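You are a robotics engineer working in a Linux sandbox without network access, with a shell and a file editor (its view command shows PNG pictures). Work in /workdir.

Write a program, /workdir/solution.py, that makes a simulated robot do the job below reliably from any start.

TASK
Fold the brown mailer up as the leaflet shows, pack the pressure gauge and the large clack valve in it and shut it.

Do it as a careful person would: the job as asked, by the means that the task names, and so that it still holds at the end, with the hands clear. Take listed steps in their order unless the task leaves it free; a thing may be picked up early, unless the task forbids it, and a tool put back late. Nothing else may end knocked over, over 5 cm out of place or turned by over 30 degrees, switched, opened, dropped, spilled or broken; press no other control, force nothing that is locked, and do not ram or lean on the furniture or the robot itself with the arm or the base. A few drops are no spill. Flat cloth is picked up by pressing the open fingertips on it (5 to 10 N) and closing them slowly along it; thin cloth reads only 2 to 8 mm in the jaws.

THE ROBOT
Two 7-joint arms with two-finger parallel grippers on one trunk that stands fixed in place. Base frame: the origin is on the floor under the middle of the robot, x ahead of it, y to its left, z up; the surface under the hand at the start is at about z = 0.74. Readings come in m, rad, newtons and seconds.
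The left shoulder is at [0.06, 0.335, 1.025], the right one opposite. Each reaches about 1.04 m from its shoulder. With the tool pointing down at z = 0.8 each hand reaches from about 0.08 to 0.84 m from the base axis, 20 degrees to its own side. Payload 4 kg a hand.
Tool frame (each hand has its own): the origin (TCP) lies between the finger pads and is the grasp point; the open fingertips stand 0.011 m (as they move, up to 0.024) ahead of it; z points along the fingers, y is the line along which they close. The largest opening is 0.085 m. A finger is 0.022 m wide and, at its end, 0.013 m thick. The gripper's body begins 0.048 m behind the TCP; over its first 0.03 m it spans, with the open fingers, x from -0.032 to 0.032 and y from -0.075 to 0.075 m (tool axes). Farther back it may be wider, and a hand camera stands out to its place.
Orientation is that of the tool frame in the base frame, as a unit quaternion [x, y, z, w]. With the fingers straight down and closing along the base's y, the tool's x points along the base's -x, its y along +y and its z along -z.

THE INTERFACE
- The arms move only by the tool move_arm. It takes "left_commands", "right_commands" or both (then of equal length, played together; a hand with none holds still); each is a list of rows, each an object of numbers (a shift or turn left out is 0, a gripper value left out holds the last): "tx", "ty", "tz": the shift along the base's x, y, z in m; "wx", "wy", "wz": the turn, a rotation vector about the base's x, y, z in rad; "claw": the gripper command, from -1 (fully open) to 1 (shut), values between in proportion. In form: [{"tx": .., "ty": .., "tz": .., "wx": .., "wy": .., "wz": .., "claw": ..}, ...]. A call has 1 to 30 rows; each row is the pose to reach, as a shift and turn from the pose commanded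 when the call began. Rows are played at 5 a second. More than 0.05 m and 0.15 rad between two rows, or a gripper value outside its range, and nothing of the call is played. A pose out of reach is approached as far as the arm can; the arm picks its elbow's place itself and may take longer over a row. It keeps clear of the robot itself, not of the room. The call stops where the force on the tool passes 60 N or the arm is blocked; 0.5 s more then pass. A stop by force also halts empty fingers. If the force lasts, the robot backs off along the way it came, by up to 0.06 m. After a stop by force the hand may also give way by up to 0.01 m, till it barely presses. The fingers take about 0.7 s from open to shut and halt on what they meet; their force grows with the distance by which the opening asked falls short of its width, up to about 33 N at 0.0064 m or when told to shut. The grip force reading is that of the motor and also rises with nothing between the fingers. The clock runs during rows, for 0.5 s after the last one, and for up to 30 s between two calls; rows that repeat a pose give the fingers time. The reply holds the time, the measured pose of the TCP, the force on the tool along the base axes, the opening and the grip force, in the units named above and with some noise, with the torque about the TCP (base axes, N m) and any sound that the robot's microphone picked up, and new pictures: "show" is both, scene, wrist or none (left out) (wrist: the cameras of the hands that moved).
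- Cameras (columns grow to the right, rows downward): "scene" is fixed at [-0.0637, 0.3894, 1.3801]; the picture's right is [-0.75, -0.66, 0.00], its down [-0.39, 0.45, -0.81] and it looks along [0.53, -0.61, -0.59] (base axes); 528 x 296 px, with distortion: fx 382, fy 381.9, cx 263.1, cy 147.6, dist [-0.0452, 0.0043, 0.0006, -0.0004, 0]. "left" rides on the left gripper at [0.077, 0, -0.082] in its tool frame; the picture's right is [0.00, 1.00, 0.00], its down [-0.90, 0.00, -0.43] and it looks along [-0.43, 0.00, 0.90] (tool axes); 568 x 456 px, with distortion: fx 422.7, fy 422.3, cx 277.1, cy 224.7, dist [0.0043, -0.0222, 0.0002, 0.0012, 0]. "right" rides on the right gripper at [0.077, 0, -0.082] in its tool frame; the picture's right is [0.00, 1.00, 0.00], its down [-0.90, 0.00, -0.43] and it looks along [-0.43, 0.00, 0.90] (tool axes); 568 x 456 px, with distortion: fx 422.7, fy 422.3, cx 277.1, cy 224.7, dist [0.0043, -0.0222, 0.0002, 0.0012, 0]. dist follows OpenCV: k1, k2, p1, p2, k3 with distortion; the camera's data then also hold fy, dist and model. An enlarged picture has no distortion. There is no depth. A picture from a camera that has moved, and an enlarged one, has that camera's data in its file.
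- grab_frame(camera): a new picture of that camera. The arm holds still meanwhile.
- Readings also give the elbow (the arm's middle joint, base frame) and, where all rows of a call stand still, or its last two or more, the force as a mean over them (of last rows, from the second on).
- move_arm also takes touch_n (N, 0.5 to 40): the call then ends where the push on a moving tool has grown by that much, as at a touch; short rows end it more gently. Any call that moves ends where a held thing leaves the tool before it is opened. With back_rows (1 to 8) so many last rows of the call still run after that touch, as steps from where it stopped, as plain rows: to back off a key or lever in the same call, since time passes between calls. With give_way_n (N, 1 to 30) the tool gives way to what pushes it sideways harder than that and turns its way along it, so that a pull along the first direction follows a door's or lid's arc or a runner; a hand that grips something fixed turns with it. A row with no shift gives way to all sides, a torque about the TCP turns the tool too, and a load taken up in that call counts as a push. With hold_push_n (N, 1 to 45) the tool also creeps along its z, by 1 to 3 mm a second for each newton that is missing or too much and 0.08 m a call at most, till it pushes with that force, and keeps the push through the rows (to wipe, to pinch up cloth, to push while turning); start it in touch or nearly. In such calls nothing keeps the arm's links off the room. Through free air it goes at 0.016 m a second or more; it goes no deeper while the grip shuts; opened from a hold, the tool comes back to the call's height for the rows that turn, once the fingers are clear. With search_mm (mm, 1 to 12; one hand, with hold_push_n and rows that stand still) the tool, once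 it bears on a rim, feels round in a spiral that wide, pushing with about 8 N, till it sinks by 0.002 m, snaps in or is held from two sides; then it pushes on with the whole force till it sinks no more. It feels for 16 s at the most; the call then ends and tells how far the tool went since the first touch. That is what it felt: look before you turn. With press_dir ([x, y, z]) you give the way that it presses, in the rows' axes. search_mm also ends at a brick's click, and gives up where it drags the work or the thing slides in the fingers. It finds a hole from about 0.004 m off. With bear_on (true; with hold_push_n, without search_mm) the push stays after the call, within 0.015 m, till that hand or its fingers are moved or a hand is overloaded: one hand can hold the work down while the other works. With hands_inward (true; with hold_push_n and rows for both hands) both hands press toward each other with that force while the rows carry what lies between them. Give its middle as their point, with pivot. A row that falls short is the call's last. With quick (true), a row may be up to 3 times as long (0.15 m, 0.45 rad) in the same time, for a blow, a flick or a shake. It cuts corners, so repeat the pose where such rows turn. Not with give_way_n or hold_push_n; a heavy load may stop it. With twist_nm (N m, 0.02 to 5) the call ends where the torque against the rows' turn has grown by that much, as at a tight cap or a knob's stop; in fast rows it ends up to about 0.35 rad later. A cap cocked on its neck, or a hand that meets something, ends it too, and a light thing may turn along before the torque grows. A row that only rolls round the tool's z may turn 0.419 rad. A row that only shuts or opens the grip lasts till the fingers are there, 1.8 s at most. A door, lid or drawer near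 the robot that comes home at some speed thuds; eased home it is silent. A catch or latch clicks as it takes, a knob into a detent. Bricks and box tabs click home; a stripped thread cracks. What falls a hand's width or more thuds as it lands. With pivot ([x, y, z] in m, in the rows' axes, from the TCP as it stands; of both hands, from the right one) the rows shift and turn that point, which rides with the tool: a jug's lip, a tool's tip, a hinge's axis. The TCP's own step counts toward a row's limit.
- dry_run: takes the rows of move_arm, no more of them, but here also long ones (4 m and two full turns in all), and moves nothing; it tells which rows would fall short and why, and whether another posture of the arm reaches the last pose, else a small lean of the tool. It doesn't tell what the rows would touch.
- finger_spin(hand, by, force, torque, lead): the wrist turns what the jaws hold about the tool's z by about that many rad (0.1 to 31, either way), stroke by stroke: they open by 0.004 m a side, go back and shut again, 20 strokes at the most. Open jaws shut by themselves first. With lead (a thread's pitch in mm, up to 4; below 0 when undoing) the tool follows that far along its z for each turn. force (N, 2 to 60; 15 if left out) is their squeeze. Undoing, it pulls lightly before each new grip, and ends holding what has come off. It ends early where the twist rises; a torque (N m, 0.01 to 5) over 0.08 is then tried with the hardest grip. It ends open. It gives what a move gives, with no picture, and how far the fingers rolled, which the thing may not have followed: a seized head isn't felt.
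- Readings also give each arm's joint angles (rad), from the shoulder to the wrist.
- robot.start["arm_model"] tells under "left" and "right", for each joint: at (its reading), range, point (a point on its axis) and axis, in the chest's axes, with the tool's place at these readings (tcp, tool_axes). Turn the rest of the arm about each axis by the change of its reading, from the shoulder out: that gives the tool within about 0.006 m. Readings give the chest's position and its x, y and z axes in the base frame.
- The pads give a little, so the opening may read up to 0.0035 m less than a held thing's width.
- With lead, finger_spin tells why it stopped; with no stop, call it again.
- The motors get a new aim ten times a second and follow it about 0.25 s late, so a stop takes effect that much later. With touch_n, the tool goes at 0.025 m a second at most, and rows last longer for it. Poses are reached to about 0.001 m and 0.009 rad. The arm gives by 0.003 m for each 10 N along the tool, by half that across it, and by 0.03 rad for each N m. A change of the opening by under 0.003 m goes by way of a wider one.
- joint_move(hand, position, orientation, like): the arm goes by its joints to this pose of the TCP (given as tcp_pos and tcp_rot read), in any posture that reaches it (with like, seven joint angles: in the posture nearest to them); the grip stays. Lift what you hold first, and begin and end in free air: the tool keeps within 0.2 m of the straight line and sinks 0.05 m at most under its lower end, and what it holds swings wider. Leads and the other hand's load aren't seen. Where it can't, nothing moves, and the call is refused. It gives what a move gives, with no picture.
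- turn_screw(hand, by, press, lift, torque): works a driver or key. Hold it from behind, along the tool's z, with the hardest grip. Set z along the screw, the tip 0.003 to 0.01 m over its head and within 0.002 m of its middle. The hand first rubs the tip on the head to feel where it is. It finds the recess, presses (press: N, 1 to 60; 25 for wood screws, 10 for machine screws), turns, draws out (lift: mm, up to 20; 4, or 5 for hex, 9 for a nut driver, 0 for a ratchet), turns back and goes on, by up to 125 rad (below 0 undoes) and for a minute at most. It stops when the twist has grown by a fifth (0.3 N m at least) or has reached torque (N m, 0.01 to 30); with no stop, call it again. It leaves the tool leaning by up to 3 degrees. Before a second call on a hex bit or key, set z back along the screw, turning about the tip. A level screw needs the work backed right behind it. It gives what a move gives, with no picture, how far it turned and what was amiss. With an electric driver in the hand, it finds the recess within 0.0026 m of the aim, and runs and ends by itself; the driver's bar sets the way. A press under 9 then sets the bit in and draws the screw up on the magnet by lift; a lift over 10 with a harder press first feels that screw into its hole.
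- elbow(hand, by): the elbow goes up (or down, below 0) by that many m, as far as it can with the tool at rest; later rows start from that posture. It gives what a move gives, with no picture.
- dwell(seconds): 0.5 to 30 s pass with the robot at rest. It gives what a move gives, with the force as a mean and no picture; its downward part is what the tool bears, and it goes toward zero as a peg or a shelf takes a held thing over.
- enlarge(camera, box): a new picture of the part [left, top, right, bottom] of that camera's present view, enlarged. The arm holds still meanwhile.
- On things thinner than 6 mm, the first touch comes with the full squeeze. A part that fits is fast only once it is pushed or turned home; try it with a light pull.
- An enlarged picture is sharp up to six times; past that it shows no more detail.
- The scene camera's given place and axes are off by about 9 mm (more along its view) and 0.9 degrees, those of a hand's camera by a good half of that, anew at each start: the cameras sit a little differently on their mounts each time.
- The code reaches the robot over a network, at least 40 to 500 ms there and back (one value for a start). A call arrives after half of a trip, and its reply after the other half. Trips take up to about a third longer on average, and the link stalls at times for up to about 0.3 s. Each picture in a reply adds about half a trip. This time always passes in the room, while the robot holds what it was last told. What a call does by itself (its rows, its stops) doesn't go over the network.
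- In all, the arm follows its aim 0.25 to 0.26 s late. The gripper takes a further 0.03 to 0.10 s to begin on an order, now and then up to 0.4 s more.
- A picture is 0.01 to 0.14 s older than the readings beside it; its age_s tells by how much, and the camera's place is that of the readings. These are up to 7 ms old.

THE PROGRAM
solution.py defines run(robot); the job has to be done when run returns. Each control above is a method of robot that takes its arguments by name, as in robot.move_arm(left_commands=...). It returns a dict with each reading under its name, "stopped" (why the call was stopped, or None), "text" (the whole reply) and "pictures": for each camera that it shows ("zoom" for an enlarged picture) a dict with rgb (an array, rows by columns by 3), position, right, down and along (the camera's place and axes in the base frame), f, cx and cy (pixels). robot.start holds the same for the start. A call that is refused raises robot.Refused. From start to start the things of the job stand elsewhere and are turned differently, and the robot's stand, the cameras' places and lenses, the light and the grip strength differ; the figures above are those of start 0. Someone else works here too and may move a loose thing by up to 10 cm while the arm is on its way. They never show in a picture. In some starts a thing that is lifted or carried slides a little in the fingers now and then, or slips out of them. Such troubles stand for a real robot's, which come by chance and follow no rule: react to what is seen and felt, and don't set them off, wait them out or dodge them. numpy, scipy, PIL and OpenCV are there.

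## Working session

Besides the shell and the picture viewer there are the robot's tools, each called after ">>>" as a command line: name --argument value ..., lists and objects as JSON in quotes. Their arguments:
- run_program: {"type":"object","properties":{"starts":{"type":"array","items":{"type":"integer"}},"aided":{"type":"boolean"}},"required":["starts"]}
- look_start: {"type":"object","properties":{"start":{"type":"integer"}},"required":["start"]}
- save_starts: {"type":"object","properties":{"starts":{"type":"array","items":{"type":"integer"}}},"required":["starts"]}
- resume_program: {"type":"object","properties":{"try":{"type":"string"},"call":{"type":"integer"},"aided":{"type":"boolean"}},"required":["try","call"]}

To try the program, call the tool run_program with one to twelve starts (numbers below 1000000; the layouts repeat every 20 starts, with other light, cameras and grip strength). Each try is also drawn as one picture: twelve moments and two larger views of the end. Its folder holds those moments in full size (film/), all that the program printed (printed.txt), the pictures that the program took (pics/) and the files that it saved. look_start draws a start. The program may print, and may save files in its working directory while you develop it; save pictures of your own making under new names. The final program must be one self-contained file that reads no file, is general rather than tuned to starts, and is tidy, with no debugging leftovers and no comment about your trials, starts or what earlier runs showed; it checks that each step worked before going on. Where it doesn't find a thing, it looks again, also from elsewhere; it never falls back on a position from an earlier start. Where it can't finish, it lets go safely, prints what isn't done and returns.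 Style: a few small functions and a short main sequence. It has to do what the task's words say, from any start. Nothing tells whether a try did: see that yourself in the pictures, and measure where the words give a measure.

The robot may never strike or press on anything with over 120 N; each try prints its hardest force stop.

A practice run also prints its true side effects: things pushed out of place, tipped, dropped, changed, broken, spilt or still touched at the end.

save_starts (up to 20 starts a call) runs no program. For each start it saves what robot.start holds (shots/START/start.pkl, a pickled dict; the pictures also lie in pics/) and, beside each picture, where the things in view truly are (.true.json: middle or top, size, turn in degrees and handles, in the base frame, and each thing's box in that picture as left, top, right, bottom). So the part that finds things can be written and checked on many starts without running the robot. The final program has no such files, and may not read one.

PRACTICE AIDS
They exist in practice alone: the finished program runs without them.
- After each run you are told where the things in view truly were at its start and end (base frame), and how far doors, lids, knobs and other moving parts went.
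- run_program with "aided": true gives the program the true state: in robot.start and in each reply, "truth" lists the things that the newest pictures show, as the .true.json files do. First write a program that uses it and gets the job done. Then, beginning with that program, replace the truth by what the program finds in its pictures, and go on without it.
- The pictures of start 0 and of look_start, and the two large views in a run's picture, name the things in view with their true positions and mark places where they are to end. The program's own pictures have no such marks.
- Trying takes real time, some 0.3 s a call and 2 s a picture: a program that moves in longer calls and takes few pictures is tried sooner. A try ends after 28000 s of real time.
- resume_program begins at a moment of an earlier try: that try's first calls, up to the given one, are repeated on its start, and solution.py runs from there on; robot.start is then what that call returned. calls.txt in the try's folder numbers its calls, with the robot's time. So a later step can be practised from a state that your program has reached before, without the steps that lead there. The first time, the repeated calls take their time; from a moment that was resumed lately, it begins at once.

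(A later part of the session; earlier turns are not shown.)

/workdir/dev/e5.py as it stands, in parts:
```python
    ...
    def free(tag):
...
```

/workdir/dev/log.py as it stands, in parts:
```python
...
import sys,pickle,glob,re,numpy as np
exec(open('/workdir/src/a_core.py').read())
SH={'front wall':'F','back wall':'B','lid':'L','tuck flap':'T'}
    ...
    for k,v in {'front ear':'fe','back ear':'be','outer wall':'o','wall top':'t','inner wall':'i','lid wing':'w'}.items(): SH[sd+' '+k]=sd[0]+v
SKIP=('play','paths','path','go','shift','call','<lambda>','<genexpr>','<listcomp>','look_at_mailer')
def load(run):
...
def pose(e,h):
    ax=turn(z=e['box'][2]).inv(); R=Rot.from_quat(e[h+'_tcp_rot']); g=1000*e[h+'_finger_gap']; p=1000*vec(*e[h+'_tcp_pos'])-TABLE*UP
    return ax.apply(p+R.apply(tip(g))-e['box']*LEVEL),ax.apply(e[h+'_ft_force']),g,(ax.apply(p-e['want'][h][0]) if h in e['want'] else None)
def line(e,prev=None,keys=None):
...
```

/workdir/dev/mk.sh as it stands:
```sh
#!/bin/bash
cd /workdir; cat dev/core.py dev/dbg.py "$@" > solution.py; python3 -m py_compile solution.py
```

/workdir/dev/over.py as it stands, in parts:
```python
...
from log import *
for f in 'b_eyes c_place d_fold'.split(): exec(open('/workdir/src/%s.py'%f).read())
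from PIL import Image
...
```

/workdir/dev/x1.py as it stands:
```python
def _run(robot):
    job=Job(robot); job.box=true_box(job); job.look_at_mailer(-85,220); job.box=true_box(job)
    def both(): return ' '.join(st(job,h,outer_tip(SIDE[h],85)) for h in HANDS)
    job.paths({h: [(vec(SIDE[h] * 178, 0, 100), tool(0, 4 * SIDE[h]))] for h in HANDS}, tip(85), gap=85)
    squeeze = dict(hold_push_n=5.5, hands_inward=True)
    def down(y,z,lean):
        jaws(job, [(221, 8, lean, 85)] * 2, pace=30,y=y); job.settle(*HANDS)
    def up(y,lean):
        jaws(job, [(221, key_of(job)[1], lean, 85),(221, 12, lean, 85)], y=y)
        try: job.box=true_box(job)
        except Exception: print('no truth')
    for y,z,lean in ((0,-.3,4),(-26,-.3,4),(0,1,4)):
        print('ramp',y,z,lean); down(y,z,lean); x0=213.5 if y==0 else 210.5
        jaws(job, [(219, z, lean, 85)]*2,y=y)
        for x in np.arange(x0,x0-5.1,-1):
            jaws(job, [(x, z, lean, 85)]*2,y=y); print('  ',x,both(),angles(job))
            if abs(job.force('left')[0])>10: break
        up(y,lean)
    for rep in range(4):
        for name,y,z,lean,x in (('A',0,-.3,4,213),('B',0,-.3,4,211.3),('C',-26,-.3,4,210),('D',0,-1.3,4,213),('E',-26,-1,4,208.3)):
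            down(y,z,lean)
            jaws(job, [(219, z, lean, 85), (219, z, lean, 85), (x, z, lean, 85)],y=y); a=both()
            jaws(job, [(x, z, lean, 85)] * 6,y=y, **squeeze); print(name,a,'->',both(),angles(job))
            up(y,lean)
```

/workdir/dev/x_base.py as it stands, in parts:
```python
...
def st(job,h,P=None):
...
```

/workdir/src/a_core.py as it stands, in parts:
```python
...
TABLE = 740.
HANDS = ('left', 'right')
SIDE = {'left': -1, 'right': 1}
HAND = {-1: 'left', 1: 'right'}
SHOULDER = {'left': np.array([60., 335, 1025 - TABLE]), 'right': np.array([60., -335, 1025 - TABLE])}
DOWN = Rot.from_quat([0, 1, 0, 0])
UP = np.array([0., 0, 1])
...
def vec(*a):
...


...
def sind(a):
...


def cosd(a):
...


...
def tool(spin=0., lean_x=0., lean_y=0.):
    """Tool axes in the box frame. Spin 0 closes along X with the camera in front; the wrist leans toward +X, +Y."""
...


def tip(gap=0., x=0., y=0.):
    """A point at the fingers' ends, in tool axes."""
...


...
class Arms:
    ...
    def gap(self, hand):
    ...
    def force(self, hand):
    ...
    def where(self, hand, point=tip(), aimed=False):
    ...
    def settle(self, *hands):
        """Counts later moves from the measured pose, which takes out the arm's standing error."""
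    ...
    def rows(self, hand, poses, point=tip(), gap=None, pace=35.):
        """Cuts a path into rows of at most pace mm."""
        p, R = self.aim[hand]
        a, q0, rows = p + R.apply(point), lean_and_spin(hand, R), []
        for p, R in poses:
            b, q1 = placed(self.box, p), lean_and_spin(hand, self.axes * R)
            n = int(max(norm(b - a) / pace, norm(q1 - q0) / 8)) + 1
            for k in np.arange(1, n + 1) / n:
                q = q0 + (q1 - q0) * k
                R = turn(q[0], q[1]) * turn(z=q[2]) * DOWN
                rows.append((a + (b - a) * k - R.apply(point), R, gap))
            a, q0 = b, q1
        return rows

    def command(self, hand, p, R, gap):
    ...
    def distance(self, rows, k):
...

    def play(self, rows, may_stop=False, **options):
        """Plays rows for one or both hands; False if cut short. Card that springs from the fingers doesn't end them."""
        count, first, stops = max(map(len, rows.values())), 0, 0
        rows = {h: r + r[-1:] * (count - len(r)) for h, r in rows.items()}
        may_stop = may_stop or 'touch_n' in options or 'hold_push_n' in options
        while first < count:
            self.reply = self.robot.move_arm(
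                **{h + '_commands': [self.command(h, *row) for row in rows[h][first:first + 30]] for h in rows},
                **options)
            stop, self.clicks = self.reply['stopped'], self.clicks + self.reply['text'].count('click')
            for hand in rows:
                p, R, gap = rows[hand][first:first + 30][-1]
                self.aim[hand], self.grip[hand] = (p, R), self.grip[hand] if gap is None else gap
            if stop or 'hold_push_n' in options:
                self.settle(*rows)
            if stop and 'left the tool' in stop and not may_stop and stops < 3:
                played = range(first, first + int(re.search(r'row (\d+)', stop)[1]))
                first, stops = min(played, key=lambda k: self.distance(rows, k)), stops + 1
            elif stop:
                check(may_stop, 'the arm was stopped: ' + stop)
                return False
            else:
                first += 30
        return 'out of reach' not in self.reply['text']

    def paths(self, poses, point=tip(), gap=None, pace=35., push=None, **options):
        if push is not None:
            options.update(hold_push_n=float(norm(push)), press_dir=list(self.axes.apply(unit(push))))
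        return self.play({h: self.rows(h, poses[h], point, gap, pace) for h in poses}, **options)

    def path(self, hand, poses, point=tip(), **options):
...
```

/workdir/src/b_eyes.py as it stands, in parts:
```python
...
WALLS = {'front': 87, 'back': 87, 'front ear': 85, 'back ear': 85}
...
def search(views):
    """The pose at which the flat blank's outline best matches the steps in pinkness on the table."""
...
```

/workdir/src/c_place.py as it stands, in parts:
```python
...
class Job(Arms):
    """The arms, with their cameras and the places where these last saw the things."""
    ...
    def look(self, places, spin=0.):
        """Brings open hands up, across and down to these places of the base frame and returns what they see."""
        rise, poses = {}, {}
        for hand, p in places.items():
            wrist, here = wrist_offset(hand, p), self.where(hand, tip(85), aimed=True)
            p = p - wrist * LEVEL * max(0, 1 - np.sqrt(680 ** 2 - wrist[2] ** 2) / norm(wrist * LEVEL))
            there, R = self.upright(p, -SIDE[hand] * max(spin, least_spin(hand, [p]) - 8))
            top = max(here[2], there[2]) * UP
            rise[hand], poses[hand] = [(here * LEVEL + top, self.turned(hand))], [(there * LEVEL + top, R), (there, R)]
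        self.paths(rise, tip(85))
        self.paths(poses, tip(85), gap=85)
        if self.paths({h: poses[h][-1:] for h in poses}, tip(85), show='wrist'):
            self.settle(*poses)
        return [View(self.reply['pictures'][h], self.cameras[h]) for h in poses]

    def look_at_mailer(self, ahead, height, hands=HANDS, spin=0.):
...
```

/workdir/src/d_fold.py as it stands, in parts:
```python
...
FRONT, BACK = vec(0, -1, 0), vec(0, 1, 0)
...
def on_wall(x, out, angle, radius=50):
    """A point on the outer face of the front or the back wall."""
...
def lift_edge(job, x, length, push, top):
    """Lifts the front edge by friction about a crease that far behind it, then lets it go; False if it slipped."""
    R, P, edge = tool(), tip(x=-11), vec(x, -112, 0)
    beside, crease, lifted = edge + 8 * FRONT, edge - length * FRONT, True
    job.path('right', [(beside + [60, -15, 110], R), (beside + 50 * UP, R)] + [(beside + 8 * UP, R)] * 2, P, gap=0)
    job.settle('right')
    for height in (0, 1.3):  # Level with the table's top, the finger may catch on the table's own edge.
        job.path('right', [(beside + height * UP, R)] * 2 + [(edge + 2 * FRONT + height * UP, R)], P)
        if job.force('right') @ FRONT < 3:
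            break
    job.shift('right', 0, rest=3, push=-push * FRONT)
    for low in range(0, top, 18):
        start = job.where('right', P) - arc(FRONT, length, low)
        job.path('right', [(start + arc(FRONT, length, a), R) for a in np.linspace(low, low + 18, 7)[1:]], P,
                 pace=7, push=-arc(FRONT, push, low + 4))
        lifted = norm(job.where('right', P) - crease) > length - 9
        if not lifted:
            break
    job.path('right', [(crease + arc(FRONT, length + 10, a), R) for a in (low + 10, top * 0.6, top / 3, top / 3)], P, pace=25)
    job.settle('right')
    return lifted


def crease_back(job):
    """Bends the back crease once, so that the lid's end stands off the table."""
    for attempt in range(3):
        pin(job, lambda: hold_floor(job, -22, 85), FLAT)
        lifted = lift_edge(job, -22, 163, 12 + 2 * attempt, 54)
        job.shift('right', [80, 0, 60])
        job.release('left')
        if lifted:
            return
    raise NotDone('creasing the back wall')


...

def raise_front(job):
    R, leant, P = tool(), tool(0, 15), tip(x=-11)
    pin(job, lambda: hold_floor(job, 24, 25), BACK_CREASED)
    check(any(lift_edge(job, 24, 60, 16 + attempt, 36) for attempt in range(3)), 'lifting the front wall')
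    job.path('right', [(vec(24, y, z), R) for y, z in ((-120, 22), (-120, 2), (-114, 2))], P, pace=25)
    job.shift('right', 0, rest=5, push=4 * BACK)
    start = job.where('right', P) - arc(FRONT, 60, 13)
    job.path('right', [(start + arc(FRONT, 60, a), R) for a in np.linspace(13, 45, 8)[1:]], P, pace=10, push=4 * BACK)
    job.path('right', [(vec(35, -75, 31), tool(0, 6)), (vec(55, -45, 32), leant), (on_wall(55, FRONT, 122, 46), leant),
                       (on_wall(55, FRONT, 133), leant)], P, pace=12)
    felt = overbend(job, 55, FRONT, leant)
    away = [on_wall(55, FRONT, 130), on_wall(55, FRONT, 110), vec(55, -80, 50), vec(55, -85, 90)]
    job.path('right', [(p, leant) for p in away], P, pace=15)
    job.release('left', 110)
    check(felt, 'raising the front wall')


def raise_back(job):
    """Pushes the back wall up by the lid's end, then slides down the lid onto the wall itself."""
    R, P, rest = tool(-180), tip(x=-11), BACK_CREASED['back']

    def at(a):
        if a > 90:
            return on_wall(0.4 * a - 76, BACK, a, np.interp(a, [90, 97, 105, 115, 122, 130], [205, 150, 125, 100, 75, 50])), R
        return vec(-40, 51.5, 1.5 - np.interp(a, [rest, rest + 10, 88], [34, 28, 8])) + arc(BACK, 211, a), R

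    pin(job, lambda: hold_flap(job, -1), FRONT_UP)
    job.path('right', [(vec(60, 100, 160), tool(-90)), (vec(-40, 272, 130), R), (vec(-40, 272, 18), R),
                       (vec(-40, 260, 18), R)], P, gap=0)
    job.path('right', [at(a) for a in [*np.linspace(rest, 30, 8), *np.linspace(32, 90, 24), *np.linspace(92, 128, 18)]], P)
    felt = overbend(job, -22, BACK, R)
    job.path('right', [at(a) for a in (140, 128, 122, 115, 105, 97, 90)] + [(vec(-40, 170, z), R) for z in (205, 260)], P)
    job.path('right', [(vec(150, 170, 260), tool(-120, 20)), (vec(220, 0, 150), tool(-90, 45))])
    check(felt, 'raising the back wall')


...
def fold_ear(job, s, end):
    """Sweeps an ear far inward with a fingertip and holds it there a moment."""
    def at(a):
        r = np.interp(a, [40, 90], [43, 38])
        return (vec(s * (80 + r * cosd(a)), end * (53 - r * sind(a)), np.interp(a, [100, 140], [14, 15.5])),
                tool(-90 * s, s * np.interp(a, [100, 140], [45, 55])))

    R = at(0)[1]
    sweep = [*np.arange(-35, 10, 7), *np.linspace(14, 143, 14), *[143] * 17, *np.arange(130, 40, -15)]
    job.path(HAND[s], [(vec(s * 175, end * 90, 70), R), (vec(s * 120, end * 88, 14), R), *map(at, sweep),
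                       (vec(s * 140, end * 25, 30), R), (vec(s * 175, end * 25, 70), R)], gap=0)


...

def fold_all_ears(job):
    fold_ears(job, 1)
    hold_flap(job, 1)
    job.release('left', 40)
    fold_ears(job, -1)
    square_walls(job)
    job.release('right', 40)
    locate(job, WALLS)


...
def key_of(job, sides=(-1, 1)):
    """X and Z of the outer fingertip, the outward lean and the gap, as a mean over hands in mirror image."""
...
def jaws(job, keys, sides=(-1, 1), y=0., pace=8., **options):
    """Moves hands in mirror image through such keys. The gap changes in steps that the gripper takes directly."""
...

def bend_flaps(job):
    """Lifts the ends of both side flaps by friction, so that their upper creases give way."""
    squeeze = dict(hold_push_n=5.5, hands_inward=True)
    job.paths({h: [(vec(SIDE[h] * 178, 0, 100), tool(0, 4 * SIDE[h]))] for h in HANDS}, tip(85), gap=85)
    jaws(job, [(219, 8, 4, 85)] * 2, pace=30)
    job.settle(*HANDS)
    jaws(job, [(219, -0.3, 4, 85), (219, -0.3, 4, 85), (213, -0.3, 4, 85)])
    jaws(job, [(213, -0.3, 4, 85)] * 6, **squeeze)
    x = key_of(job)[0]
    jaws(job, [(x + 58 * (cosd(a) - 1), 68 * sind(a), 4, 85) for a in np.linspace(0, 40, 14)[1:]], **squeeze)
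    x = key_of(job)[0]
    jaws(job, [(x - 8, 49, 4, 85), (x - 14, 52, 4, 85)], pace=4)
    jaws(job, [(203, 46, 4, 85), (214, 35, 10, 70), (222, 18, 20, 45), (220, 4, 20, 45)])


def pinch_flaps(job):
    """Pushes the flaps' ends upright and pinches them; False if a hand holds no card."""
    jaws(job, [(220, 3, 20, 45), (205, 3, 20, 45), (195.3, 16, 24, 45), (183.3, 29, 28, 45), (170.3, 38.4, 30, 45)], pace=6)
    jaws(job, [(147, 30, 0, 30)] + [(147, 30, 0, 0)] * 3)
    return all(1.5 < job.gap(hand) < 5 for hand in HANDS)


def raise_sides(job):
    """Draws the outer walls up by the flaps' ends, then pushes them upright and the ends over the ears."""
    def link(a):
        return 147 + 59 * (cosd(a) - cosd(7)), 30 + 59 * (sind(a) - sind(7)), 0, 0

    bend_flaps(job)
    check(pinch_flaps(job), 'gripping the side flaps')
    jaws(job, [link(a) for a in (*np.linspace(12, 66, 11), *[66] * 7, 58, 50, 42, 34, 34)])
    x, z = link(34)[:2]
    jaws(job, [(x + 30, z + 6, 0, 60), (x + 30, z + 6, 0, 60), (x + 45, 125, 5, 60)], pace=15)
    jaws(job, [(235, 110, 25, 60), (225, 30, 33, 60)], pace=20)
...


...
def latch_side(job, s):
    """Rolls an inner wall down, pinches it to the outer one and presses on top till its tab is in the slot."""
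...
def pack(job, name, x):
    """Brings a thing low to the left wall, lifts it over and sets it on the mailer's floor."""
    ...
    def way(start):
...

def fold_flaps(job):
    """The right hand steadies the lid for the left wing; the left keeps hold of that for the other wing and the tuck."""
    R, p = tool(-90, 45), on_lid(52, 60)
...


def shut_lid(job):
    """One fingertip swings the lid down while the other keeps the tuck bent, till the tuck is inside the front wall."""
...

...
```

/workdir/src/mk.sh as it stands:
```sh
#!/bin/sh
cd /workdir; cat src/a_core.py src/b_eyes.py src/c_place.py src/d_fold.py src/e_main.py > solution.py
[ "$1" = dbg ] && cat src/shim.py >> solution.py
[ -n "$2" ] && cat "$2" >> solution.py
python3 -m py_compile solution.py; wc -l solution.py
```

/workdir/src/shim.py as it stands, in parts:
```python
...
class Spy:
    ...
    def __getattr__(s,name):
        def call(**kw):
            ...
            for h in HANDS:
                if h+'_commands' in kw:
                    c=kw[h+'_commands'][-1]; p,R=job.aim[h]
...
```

```bash
cd /workdir
cat > dev/reach.py <<'E'
"""kinematic dry run: min wrist distance from the shoulder per step"""
import sys,collections,numpy as np
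for f in 'a_core b_eyes c_place d_fold e_main'.split(): exec(open('/workdir/src/%s.py'%f).read())
class Fake:
    class Refused(Exception): pass
    def __init__(s):
        s.pose={'left':(vec(.43,.17,1.07),DOWN),'right':(vec(.52,-.34,1.02),DOWN)}; s.gap={h:.085 for h in HANDS}; s.start=s.reply(); s.worst={}; s.n=0
    def reply(s):
        r={'stopped':None,'text':'click','pictures':collections.defaultdict(lambda:None)}
        for h in HANDS: r.update({h+'_tcp_pos':s.pose[h][0],h+'_tcp_rot':s.pose[h][1].as_quat(),h+'_finger_gap':max(s.gap[h],.003),h+'_ft_force':[-9,0,30]})
        return r
    def dwell(s,seconds): return s.reply()
    def move_arm(s,**kw):
        f=sys._getframe(1); st=[]
        while f: st.append(f.f_code.co_name+':%d'%f.f_lineno); f=f.f_back
        tag=[x for x in st if x.split(':')[0] not in('play','paths','path','go','shift','jaws','<lambda>','<genexpr>','<module>','look_at_mailer')][0]
        for h in HANDS:
            p0,R0=s.pose[h]; q,Q=p0,R0
            for c in kw.get(h+'_commands',[]):
                p=p0+vec(c['tx'],c['ty'],c['tz']); R=Rot.from_rotvec([c['wx'],c['wy'],c['wz']])*R0
                assert norm(p-q)<.05 and (R*Q.inv()).magnitude()<.15,(tag,norm(p-q),(R*Q.inv()).magnitude()); q,Q=p,R
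                d=norm(1000*p-TABLE*UP-310*R.apply(UP)-SHOULDER[h]); k=(tag,h[0]); s.worst[k]=(min(s.worst.get(k,(999,0))[0],d),max(s.worst.get(k,(999,0))[1],d))
                s.pose[h]=(p,R); s.gap[h]=(1-c['claw'])*.0425 if 'claw' in c else s.gap[h]
        s.n+=1; return s.reply()
check=lambda ok,t:None
class View:
    def __init__(s,*a): pass
    def left_behind(s,*a): return set()
def locate(job,angles,hands=HANDS): return job.look_at_mailer(-85,220,hands)
def carry(job,name,way,height,is_there):
    job.path('left',[(vec(-300,0,140),tool())]+way(vec(-300,0,28)),tip(35))
for box in eval(sys.argv[1]):
    r=Fake(); job=Job(r); job.box=vec(*box); job.look_at_mailer(-85,220)
    for step in ('crease_back(job)','raise_front(job)','raise_back(job)','fold_all_ears(job)','raise_sides(job)','latch_side(job,-1)','latch_side(job,1)',"locate(job,0);pack(job,'clack valve',27);pack(job,'clack valve',-25);locate(job,0)",'fold_flaps(job)','shut_lid(job)'): exec(step)
    print(box,r.n,'near:',[(k[0],k[1],round(v[0])) for k,v in r.worst.items() if v[0]<285],'far:',[(k[0],k[1],round(v[1])) for k,v in r.worst.items() if v[1]>690])
E
python3 dev/reach.py "[(376,-120,-90),(376,-145,-90),(376,-95,-90),(420,-120,-90)]"
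```

```text
(376, -120, -90) 167 near: [('look:38', 'r', 280), ('lift_edge:43', 'r', 267), ('lift_edge:46', 'r', 270), ('lift_edge:49', 'r', 275), ('lift_edge:52', 'r', 275), ('lift_edge:57', 'r', 273), ('raise_front:89', 'r', 271), ('raise_front:90', 'r', 275), ('raise_front:92', 'r', 277), ('raise_front:93', 'r', 278), ('raise_front:97', 'r', 252), ('fold_ear:132', 'r', 270), ('fold_ear:132', 'l', 231), ('shut_lid:335', 'r', 279), ('shut_lid:337', 'r', 284)] far: [('square_walls:150', 'l', 697)]
(376, -145, -90) 167 near: [('look:38', 'r', 275), ('lift_edge:43', 'r', 255), ('lift_edge:46', 'r', 253), ('lift_edge:49', 'r', 258), ('lift_edge:52', 'r', 259), ('lift_edge:57', 'r', 256), ('crease_back:67', 'r', 284), ('raise_front:89', 'r', 254), ('raise_front:90', 'r', 258), ('raise_front:92', 'r', 260), ('raise_front:93', 'r', 270), ('raise_front:97', 'r', 246), ('fold_ear:132', 'r', 284), ('fold_ear:132', 'l', 237), ('shut_lid:335', 'r', 263), ('shut_lid:337', 'r', 268)] far: [('square_walls:150', 'l', 713)]
(376, -95, -90) 167 near: [('lift_edge:43', 'r', 280), ('raise_front:97', 'r', 261), ('fold_ear:132', 'r', 258), ('fold_ear:132', 'l', 228)] far: []
(420, -120, -90) 167 near: [('fold_ear:132', 'l', 274)] far: [('raise_back:112', 'r', 715), ('square_walls:150', 'l', 728), ('square_walls:151', 'l', 700)]
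```

```bash
cd /workdir; python3 - <<'E'
import re
def sub(f,a,b):
    s=open('src/'+f).read(); assert s.count(a)==1,(f,a,s.count(a)); open('src/'+f,'w').write(s.replace(a,b))
sub('a_core.py','norm(q1 - q0) / 8))','norm(q1 - q0) / 6))')
s=open('src/a_core.py').read()
a=s.index('    def play(self'); b=s.index('    def paths(self')
s=s[:a]+'''    def send(self, rows, **options):
        self.reply = self.robot.move_arm(**{h + '_commands': [self.command(h, *row) for row in rows[h]] for h in rows},
                                         **options)
        self.clicks += self.reply['text'].count('click')
        for hand in rows:
            p, R, gap = rows[hand][-1]
            self.aim[hand], self.grip[hand] = (p, R), self.grip[hand] if gap is None else gap
        short = re.search(r'out of reach.*?row (\\d+)', self.reply['text'])
        if self.reply['stopped'] or short or 'hold_push_n' in options:
            self.settle(*rows)
        return self.reply['stopped'], int(short[1]) if short else 30

    def play(self, rows, may_stop=False, **options):
        """Plays rows for one or both hands; False if stopped. Goes on after a short row or card that springs free."""
        count, first, springs = max(map(len, rows.values())), 0, 0
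        rows = {h: r + r[-1:] * (count - len(r)) for h, r in rows.items()}
        may_stop = may_stop or 'touch_n' in options or 'hold_push_n' in options
        while first < count:
            stop, played = self.send({h: rows[h][first:first + 30] for h in rows}, **options)
            if not stop:
                first += played
            elif 'left the tool' in stop and not may_stop and springs < 3:
                played = range(first, first + int(re.search(r'row (\\d+)', stop)[1]))
                first, springs = min(played, key=lambda k: self.distance(rows, k)), springs + 1
            else:
                check(may_stop, 'the arm was stopped: ' + stop)
                return False
        return True

'''+s[b:]
open('src/a_core.py','w').write(s)
sub('c_place.py','''        if self.paths({h: poses[h][-1:] for h in poses}, tip(85), show='wrist'):
            self.settle(*poses)
''','''        self.paths({h: poses[h][-1:] for h in poses}, tip(85), show='wrist')
        self.settle(*poses)
''')
sub('d_fold.py',"lifted = norm(job.where('right', P) - crease) > length - 9","lifted = job.force('right') @ FRONT > 2.5")
sub('d_fold.py','''    away = [on_wall(55, FRONT, 130), on_wall(55, FRONT, 110), vec(55, -80, 50), vec(55, -85, 90)]
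    job.path('right', [(p, leant) for p in away], P, pace=15)
''','''    job.path('right', [(on_wall(55, FRONT, 130), leant), (on_wall(55, FRONT, 110), leant), (vec(55, -80, 50), tool(0, 10)),
                       (vec(55, -85, 90), R)], P, pace=15)
''')
sub('d_fold.py','''    job.path(HAND[s], [(vec(s * 175, end * 90, 70), R), (vec(s * 120, end * 88, 14), R), *map(at, sweep),
                       (vec(s * 140, end * 25, 30), R), (vec(s * 175, end * 25, 70), R)], gap=0)
''','''    around = [(vec(s * x, end * y, z), R) for x, y, z in ((155, 20, 35), (147, 55, 18), (142, 74, 14), (128, 80, 14))]
    job.path(HAND[s], around[:1], gap=0)
    job.path(HAND[s], [*around[1:], *map(at, sweep), (vec(s * 140, end * 25, 30), R)], pace=20)
''')
s=open('src/d_fold.py').read()
a=s.index('def bend_flaps(job)'); b=s.index('def pinch_flaps')
s=s[:a]+'''def bend_flaps(job):
    """Lifts the ends of both side flaps by friction, beside their tabs, so that their upper creases give way."""
    beside_tab, squeeze = dict(y=-28), dict(y=-28, hold_push_n=5.5, hands_inward=True)
    job.paths({h: [(vec(SIDE[h] * 178, -28, 100), tool(0, 4 * SIDE[h]))] for h in HANDS}, tip(85), gap=85)
    jaws(job, [(219, 8, 4, 85)] * 2, pace=30, **beside_tab)
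    job.settle(*HANDS)
    jaws(job, [(219, -0.8, 4, 85), (219, -0.8, 4, 85), (209, -0.8, 4, 85)], **beside_tab)
    jaws(job, [(209, -0.8, 4, 85)] * 4, **squeeze)
    x = key_of(job)[0]
    jaws(job, [(x + 58 * (cosd(a) - 1), 68 * sind(a), 4, 85) for a in np.linspace(0, 40, 14)[1:]], **squeeze)
    x = key_of(job)[0]
    if x > 185:
        jaws(job, [(x - 8, 49, 4, 85), (x - 14, 52, 4, 85)], pace=4, **beside_tab)
    jaws(job, [(203, 46, 4, 85), (214, 35, 10, 70), (222, 18, 20, 45)], **beside_tab)
    return x > 185


'''+s[b:]
open('src/d_fold.py','w').write(s)
sub('d_fold.py','''    jaws(job, [(220, 3, 20, 45), (205''','''    jaws(job, [(222, 18, 20, 45), (220, 3, 20, 45), (205''')
sub('d_fold.py','''    bend_flaps(job)
    check(pinch_flaps(job), 'gripping the side flaps')
''','''    for _ in range(4):
        gripped = bend_flaps(job) and pinch_flaps(job)
        if gripped:
            break
        jaws(job, [(190, 40, 0, 60), (200, 100, 0, 60)])
        locate(job, WALLS)
    check(gripped, 'gripping the side flaps')
''')
E
grep -n "lift_edge" -A22 src/d_fold.py | sed -n 1,24p; python3 dev/log.py 062_start10 'raise_front' 'F B' | cut -c1-150;  python3 dev/reach.py "[(376,-120,-90),(420,-120,-90)]"
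```

```text
39:def lift_edge(job, x, length, push, top):
40-    """Lifts the front edge by friction about a crease that far behind it, then lets it go; False if it slipped."""
41-    R, P, edge = tool(), tip(x=-11), vec(x, -112, 0)
42-    beside, crease, lifted = edge + 8 * FRONT, edge - length * FRONT, True
43-    job.path('right', [(beside + [60, -15, 110], R), (beside + 50 * UP, R)] + [(beside + 8 * UP, R)] * 2, P, gap=0)
44-    job.settle('right')
45-    for height in (0, 1.3):  # Level with the table's top, the finger may catch on the table's own edge.
46-        job.path('right', [(beside + height * UP, R)] * 2 + [(edge + 2 * FRONT + height * UP, R)], P)
47-        if job.force('right') @ FRONT < 3:
48-            break
49-    job.shift('right', 0, rest=3, push=-push * FRONT)
50-    for low in range(0, top, 18):
51-        start = job.where('right', P) - arc(FRONT, length, low)
52-        job.path('right', [(start + arc(FRONT, length, a), R) for a in np.linspace(low, low + 18, 7)[1:]], P,
53-                 pace=7, push=-arc(FRONT, push, low + 4))
54-        lifted = job.force('right') @ FRONT > 2.5
55-        if not lifted:
56-            break
57-    job.path('right', [(crease + arc(FRONT, length + 10, a), R) for a in (low + 10, top * 0.6, top / 3, top / 3)], P, pace=25)
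58-    job.settle('right')
59-    return lifted
60-
61-
--
57 t201 raise_front:725/pin:669/hold_floor:658/hold:185 L 30,26,17.7 g0.1 f0,-1,1 | B=14 F=0 box-2,2,-0.4
58 t203 hold:186 L 31,26,7.0 g0.1 f-1,0,1 e0,1,6 | B=15 F=0 box-1,0,-0.4 STOP touch
59 t205 hold:188 L 30,26,4.4 g0.1 f1,2,35 e-1,-1,-3 | B=15 F=0 box-1,0,-0.4
60 t206 look:444 R 58,-120,208.1 g0.0 f0,0,0 | B=15 F=0 box-1,0,-0.4
61 t208 look:445 R 173,-34,220.3 g85.1 f0,1,0 | B=15 F=0 box-1,0,-0.4
62 t209 look:446 R 173,-34,220.4 g85.1 f-1,1,0 | B=15 F=0 box-1,0,-0.4 FIT 0.47 err 0.2,-0.3,0.2 FIT 0.48 err 0.2,-0.2,0.2 FIT 0.48 err 0.2,-0.2,0.2
63 t213 lift_edge:681 R 24,-131,8.8 g0.3 f0,0,1 | B=15 F=0
64 t214 lift_edge:684 R 23,-126,-0.2 g0.3 f-1,-2,3 | F=0 B=15
65 t216 lift_edge:687 R 24,-123,0.1 g0.3 f-2,-17,8 e0,2,0 | F=0 B=15
66 t217 lift_edge:690 R 24,-121,15.5 g0.3 f-2,-15,0 e1,0,-3 | F=15 B=15
67 t219 lift_edge:690 R 24,-111,35.1 g0.3 f-2,-15,6 e0,1,3 | F=36 B=15
68 t221 lift_edge:695 R 23,-123,14.3 g0.3 f0,1,0 e-1,8,0 | F=12 B=15
69 t222 raise_front:727 R 24,-125,1.8 g0.3 f-1,1,0 | F=12 B=15
70 t224 raise_front:728 R 24,-121,1.7 g0.3 f-1,-4,0 e0,4,0 | F=13 B=15
71 t226 raise_front:730 R 25,-111,29.5 g0.3 f-1,-4,-2 e1,-5,-1 | F=38 B=15
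72 t229 raise_front:731 R 55,-30,40.1 g0.3 f0,-4,1 | F=131 B=15
73 t230 overbend:715 R 55,-22,31.8 g0.3 f0,-7,10 e0,-2,4 | F=144 B=15
74 t231 overbend:718 R 55,-21,30.2 g0.3 f0,-7,10 e0,-1,4 | F=146 B=15
75 t240 dwell:181 L 31,27,4.6 g0.1 f0,4,38 R 55,-20,29.8 g0.3 f0,-6,8 | F=147 B=15
76 t243 raise_front:735 R 54,-95,91.6 g0.3 f1,0,0 | B=15 F=87
77 t244 release:193 L 35,29,20.9 g0.1 f0,-1,1 e-7,-7,-26 | B=16 F=87 box0,3,0.4
78 t246 release:195 L 4,30,130.0 g0.1 f0,1,0 | F=87 B=16 box0,3,0.4
(376, -120, -90) 172 near: [('send:142', 'l', 255), ('send:142', 'r', 264)] far: [('send:142', 'l', 697)]
(420, -120, -90) 172 near: [] far: [('send:142', 'l', 728), ('send:142', 'r', 715)]
```

```bash
cd /workdir; sed -i "s/not in('play',/not in('send','play',/" dev/reach.py; sed -i "s/^SKIP=('play',/SKIP=('send','play',/" dev/log.py; src/mk.sh dbg
```

```text
1072 solution.py
```

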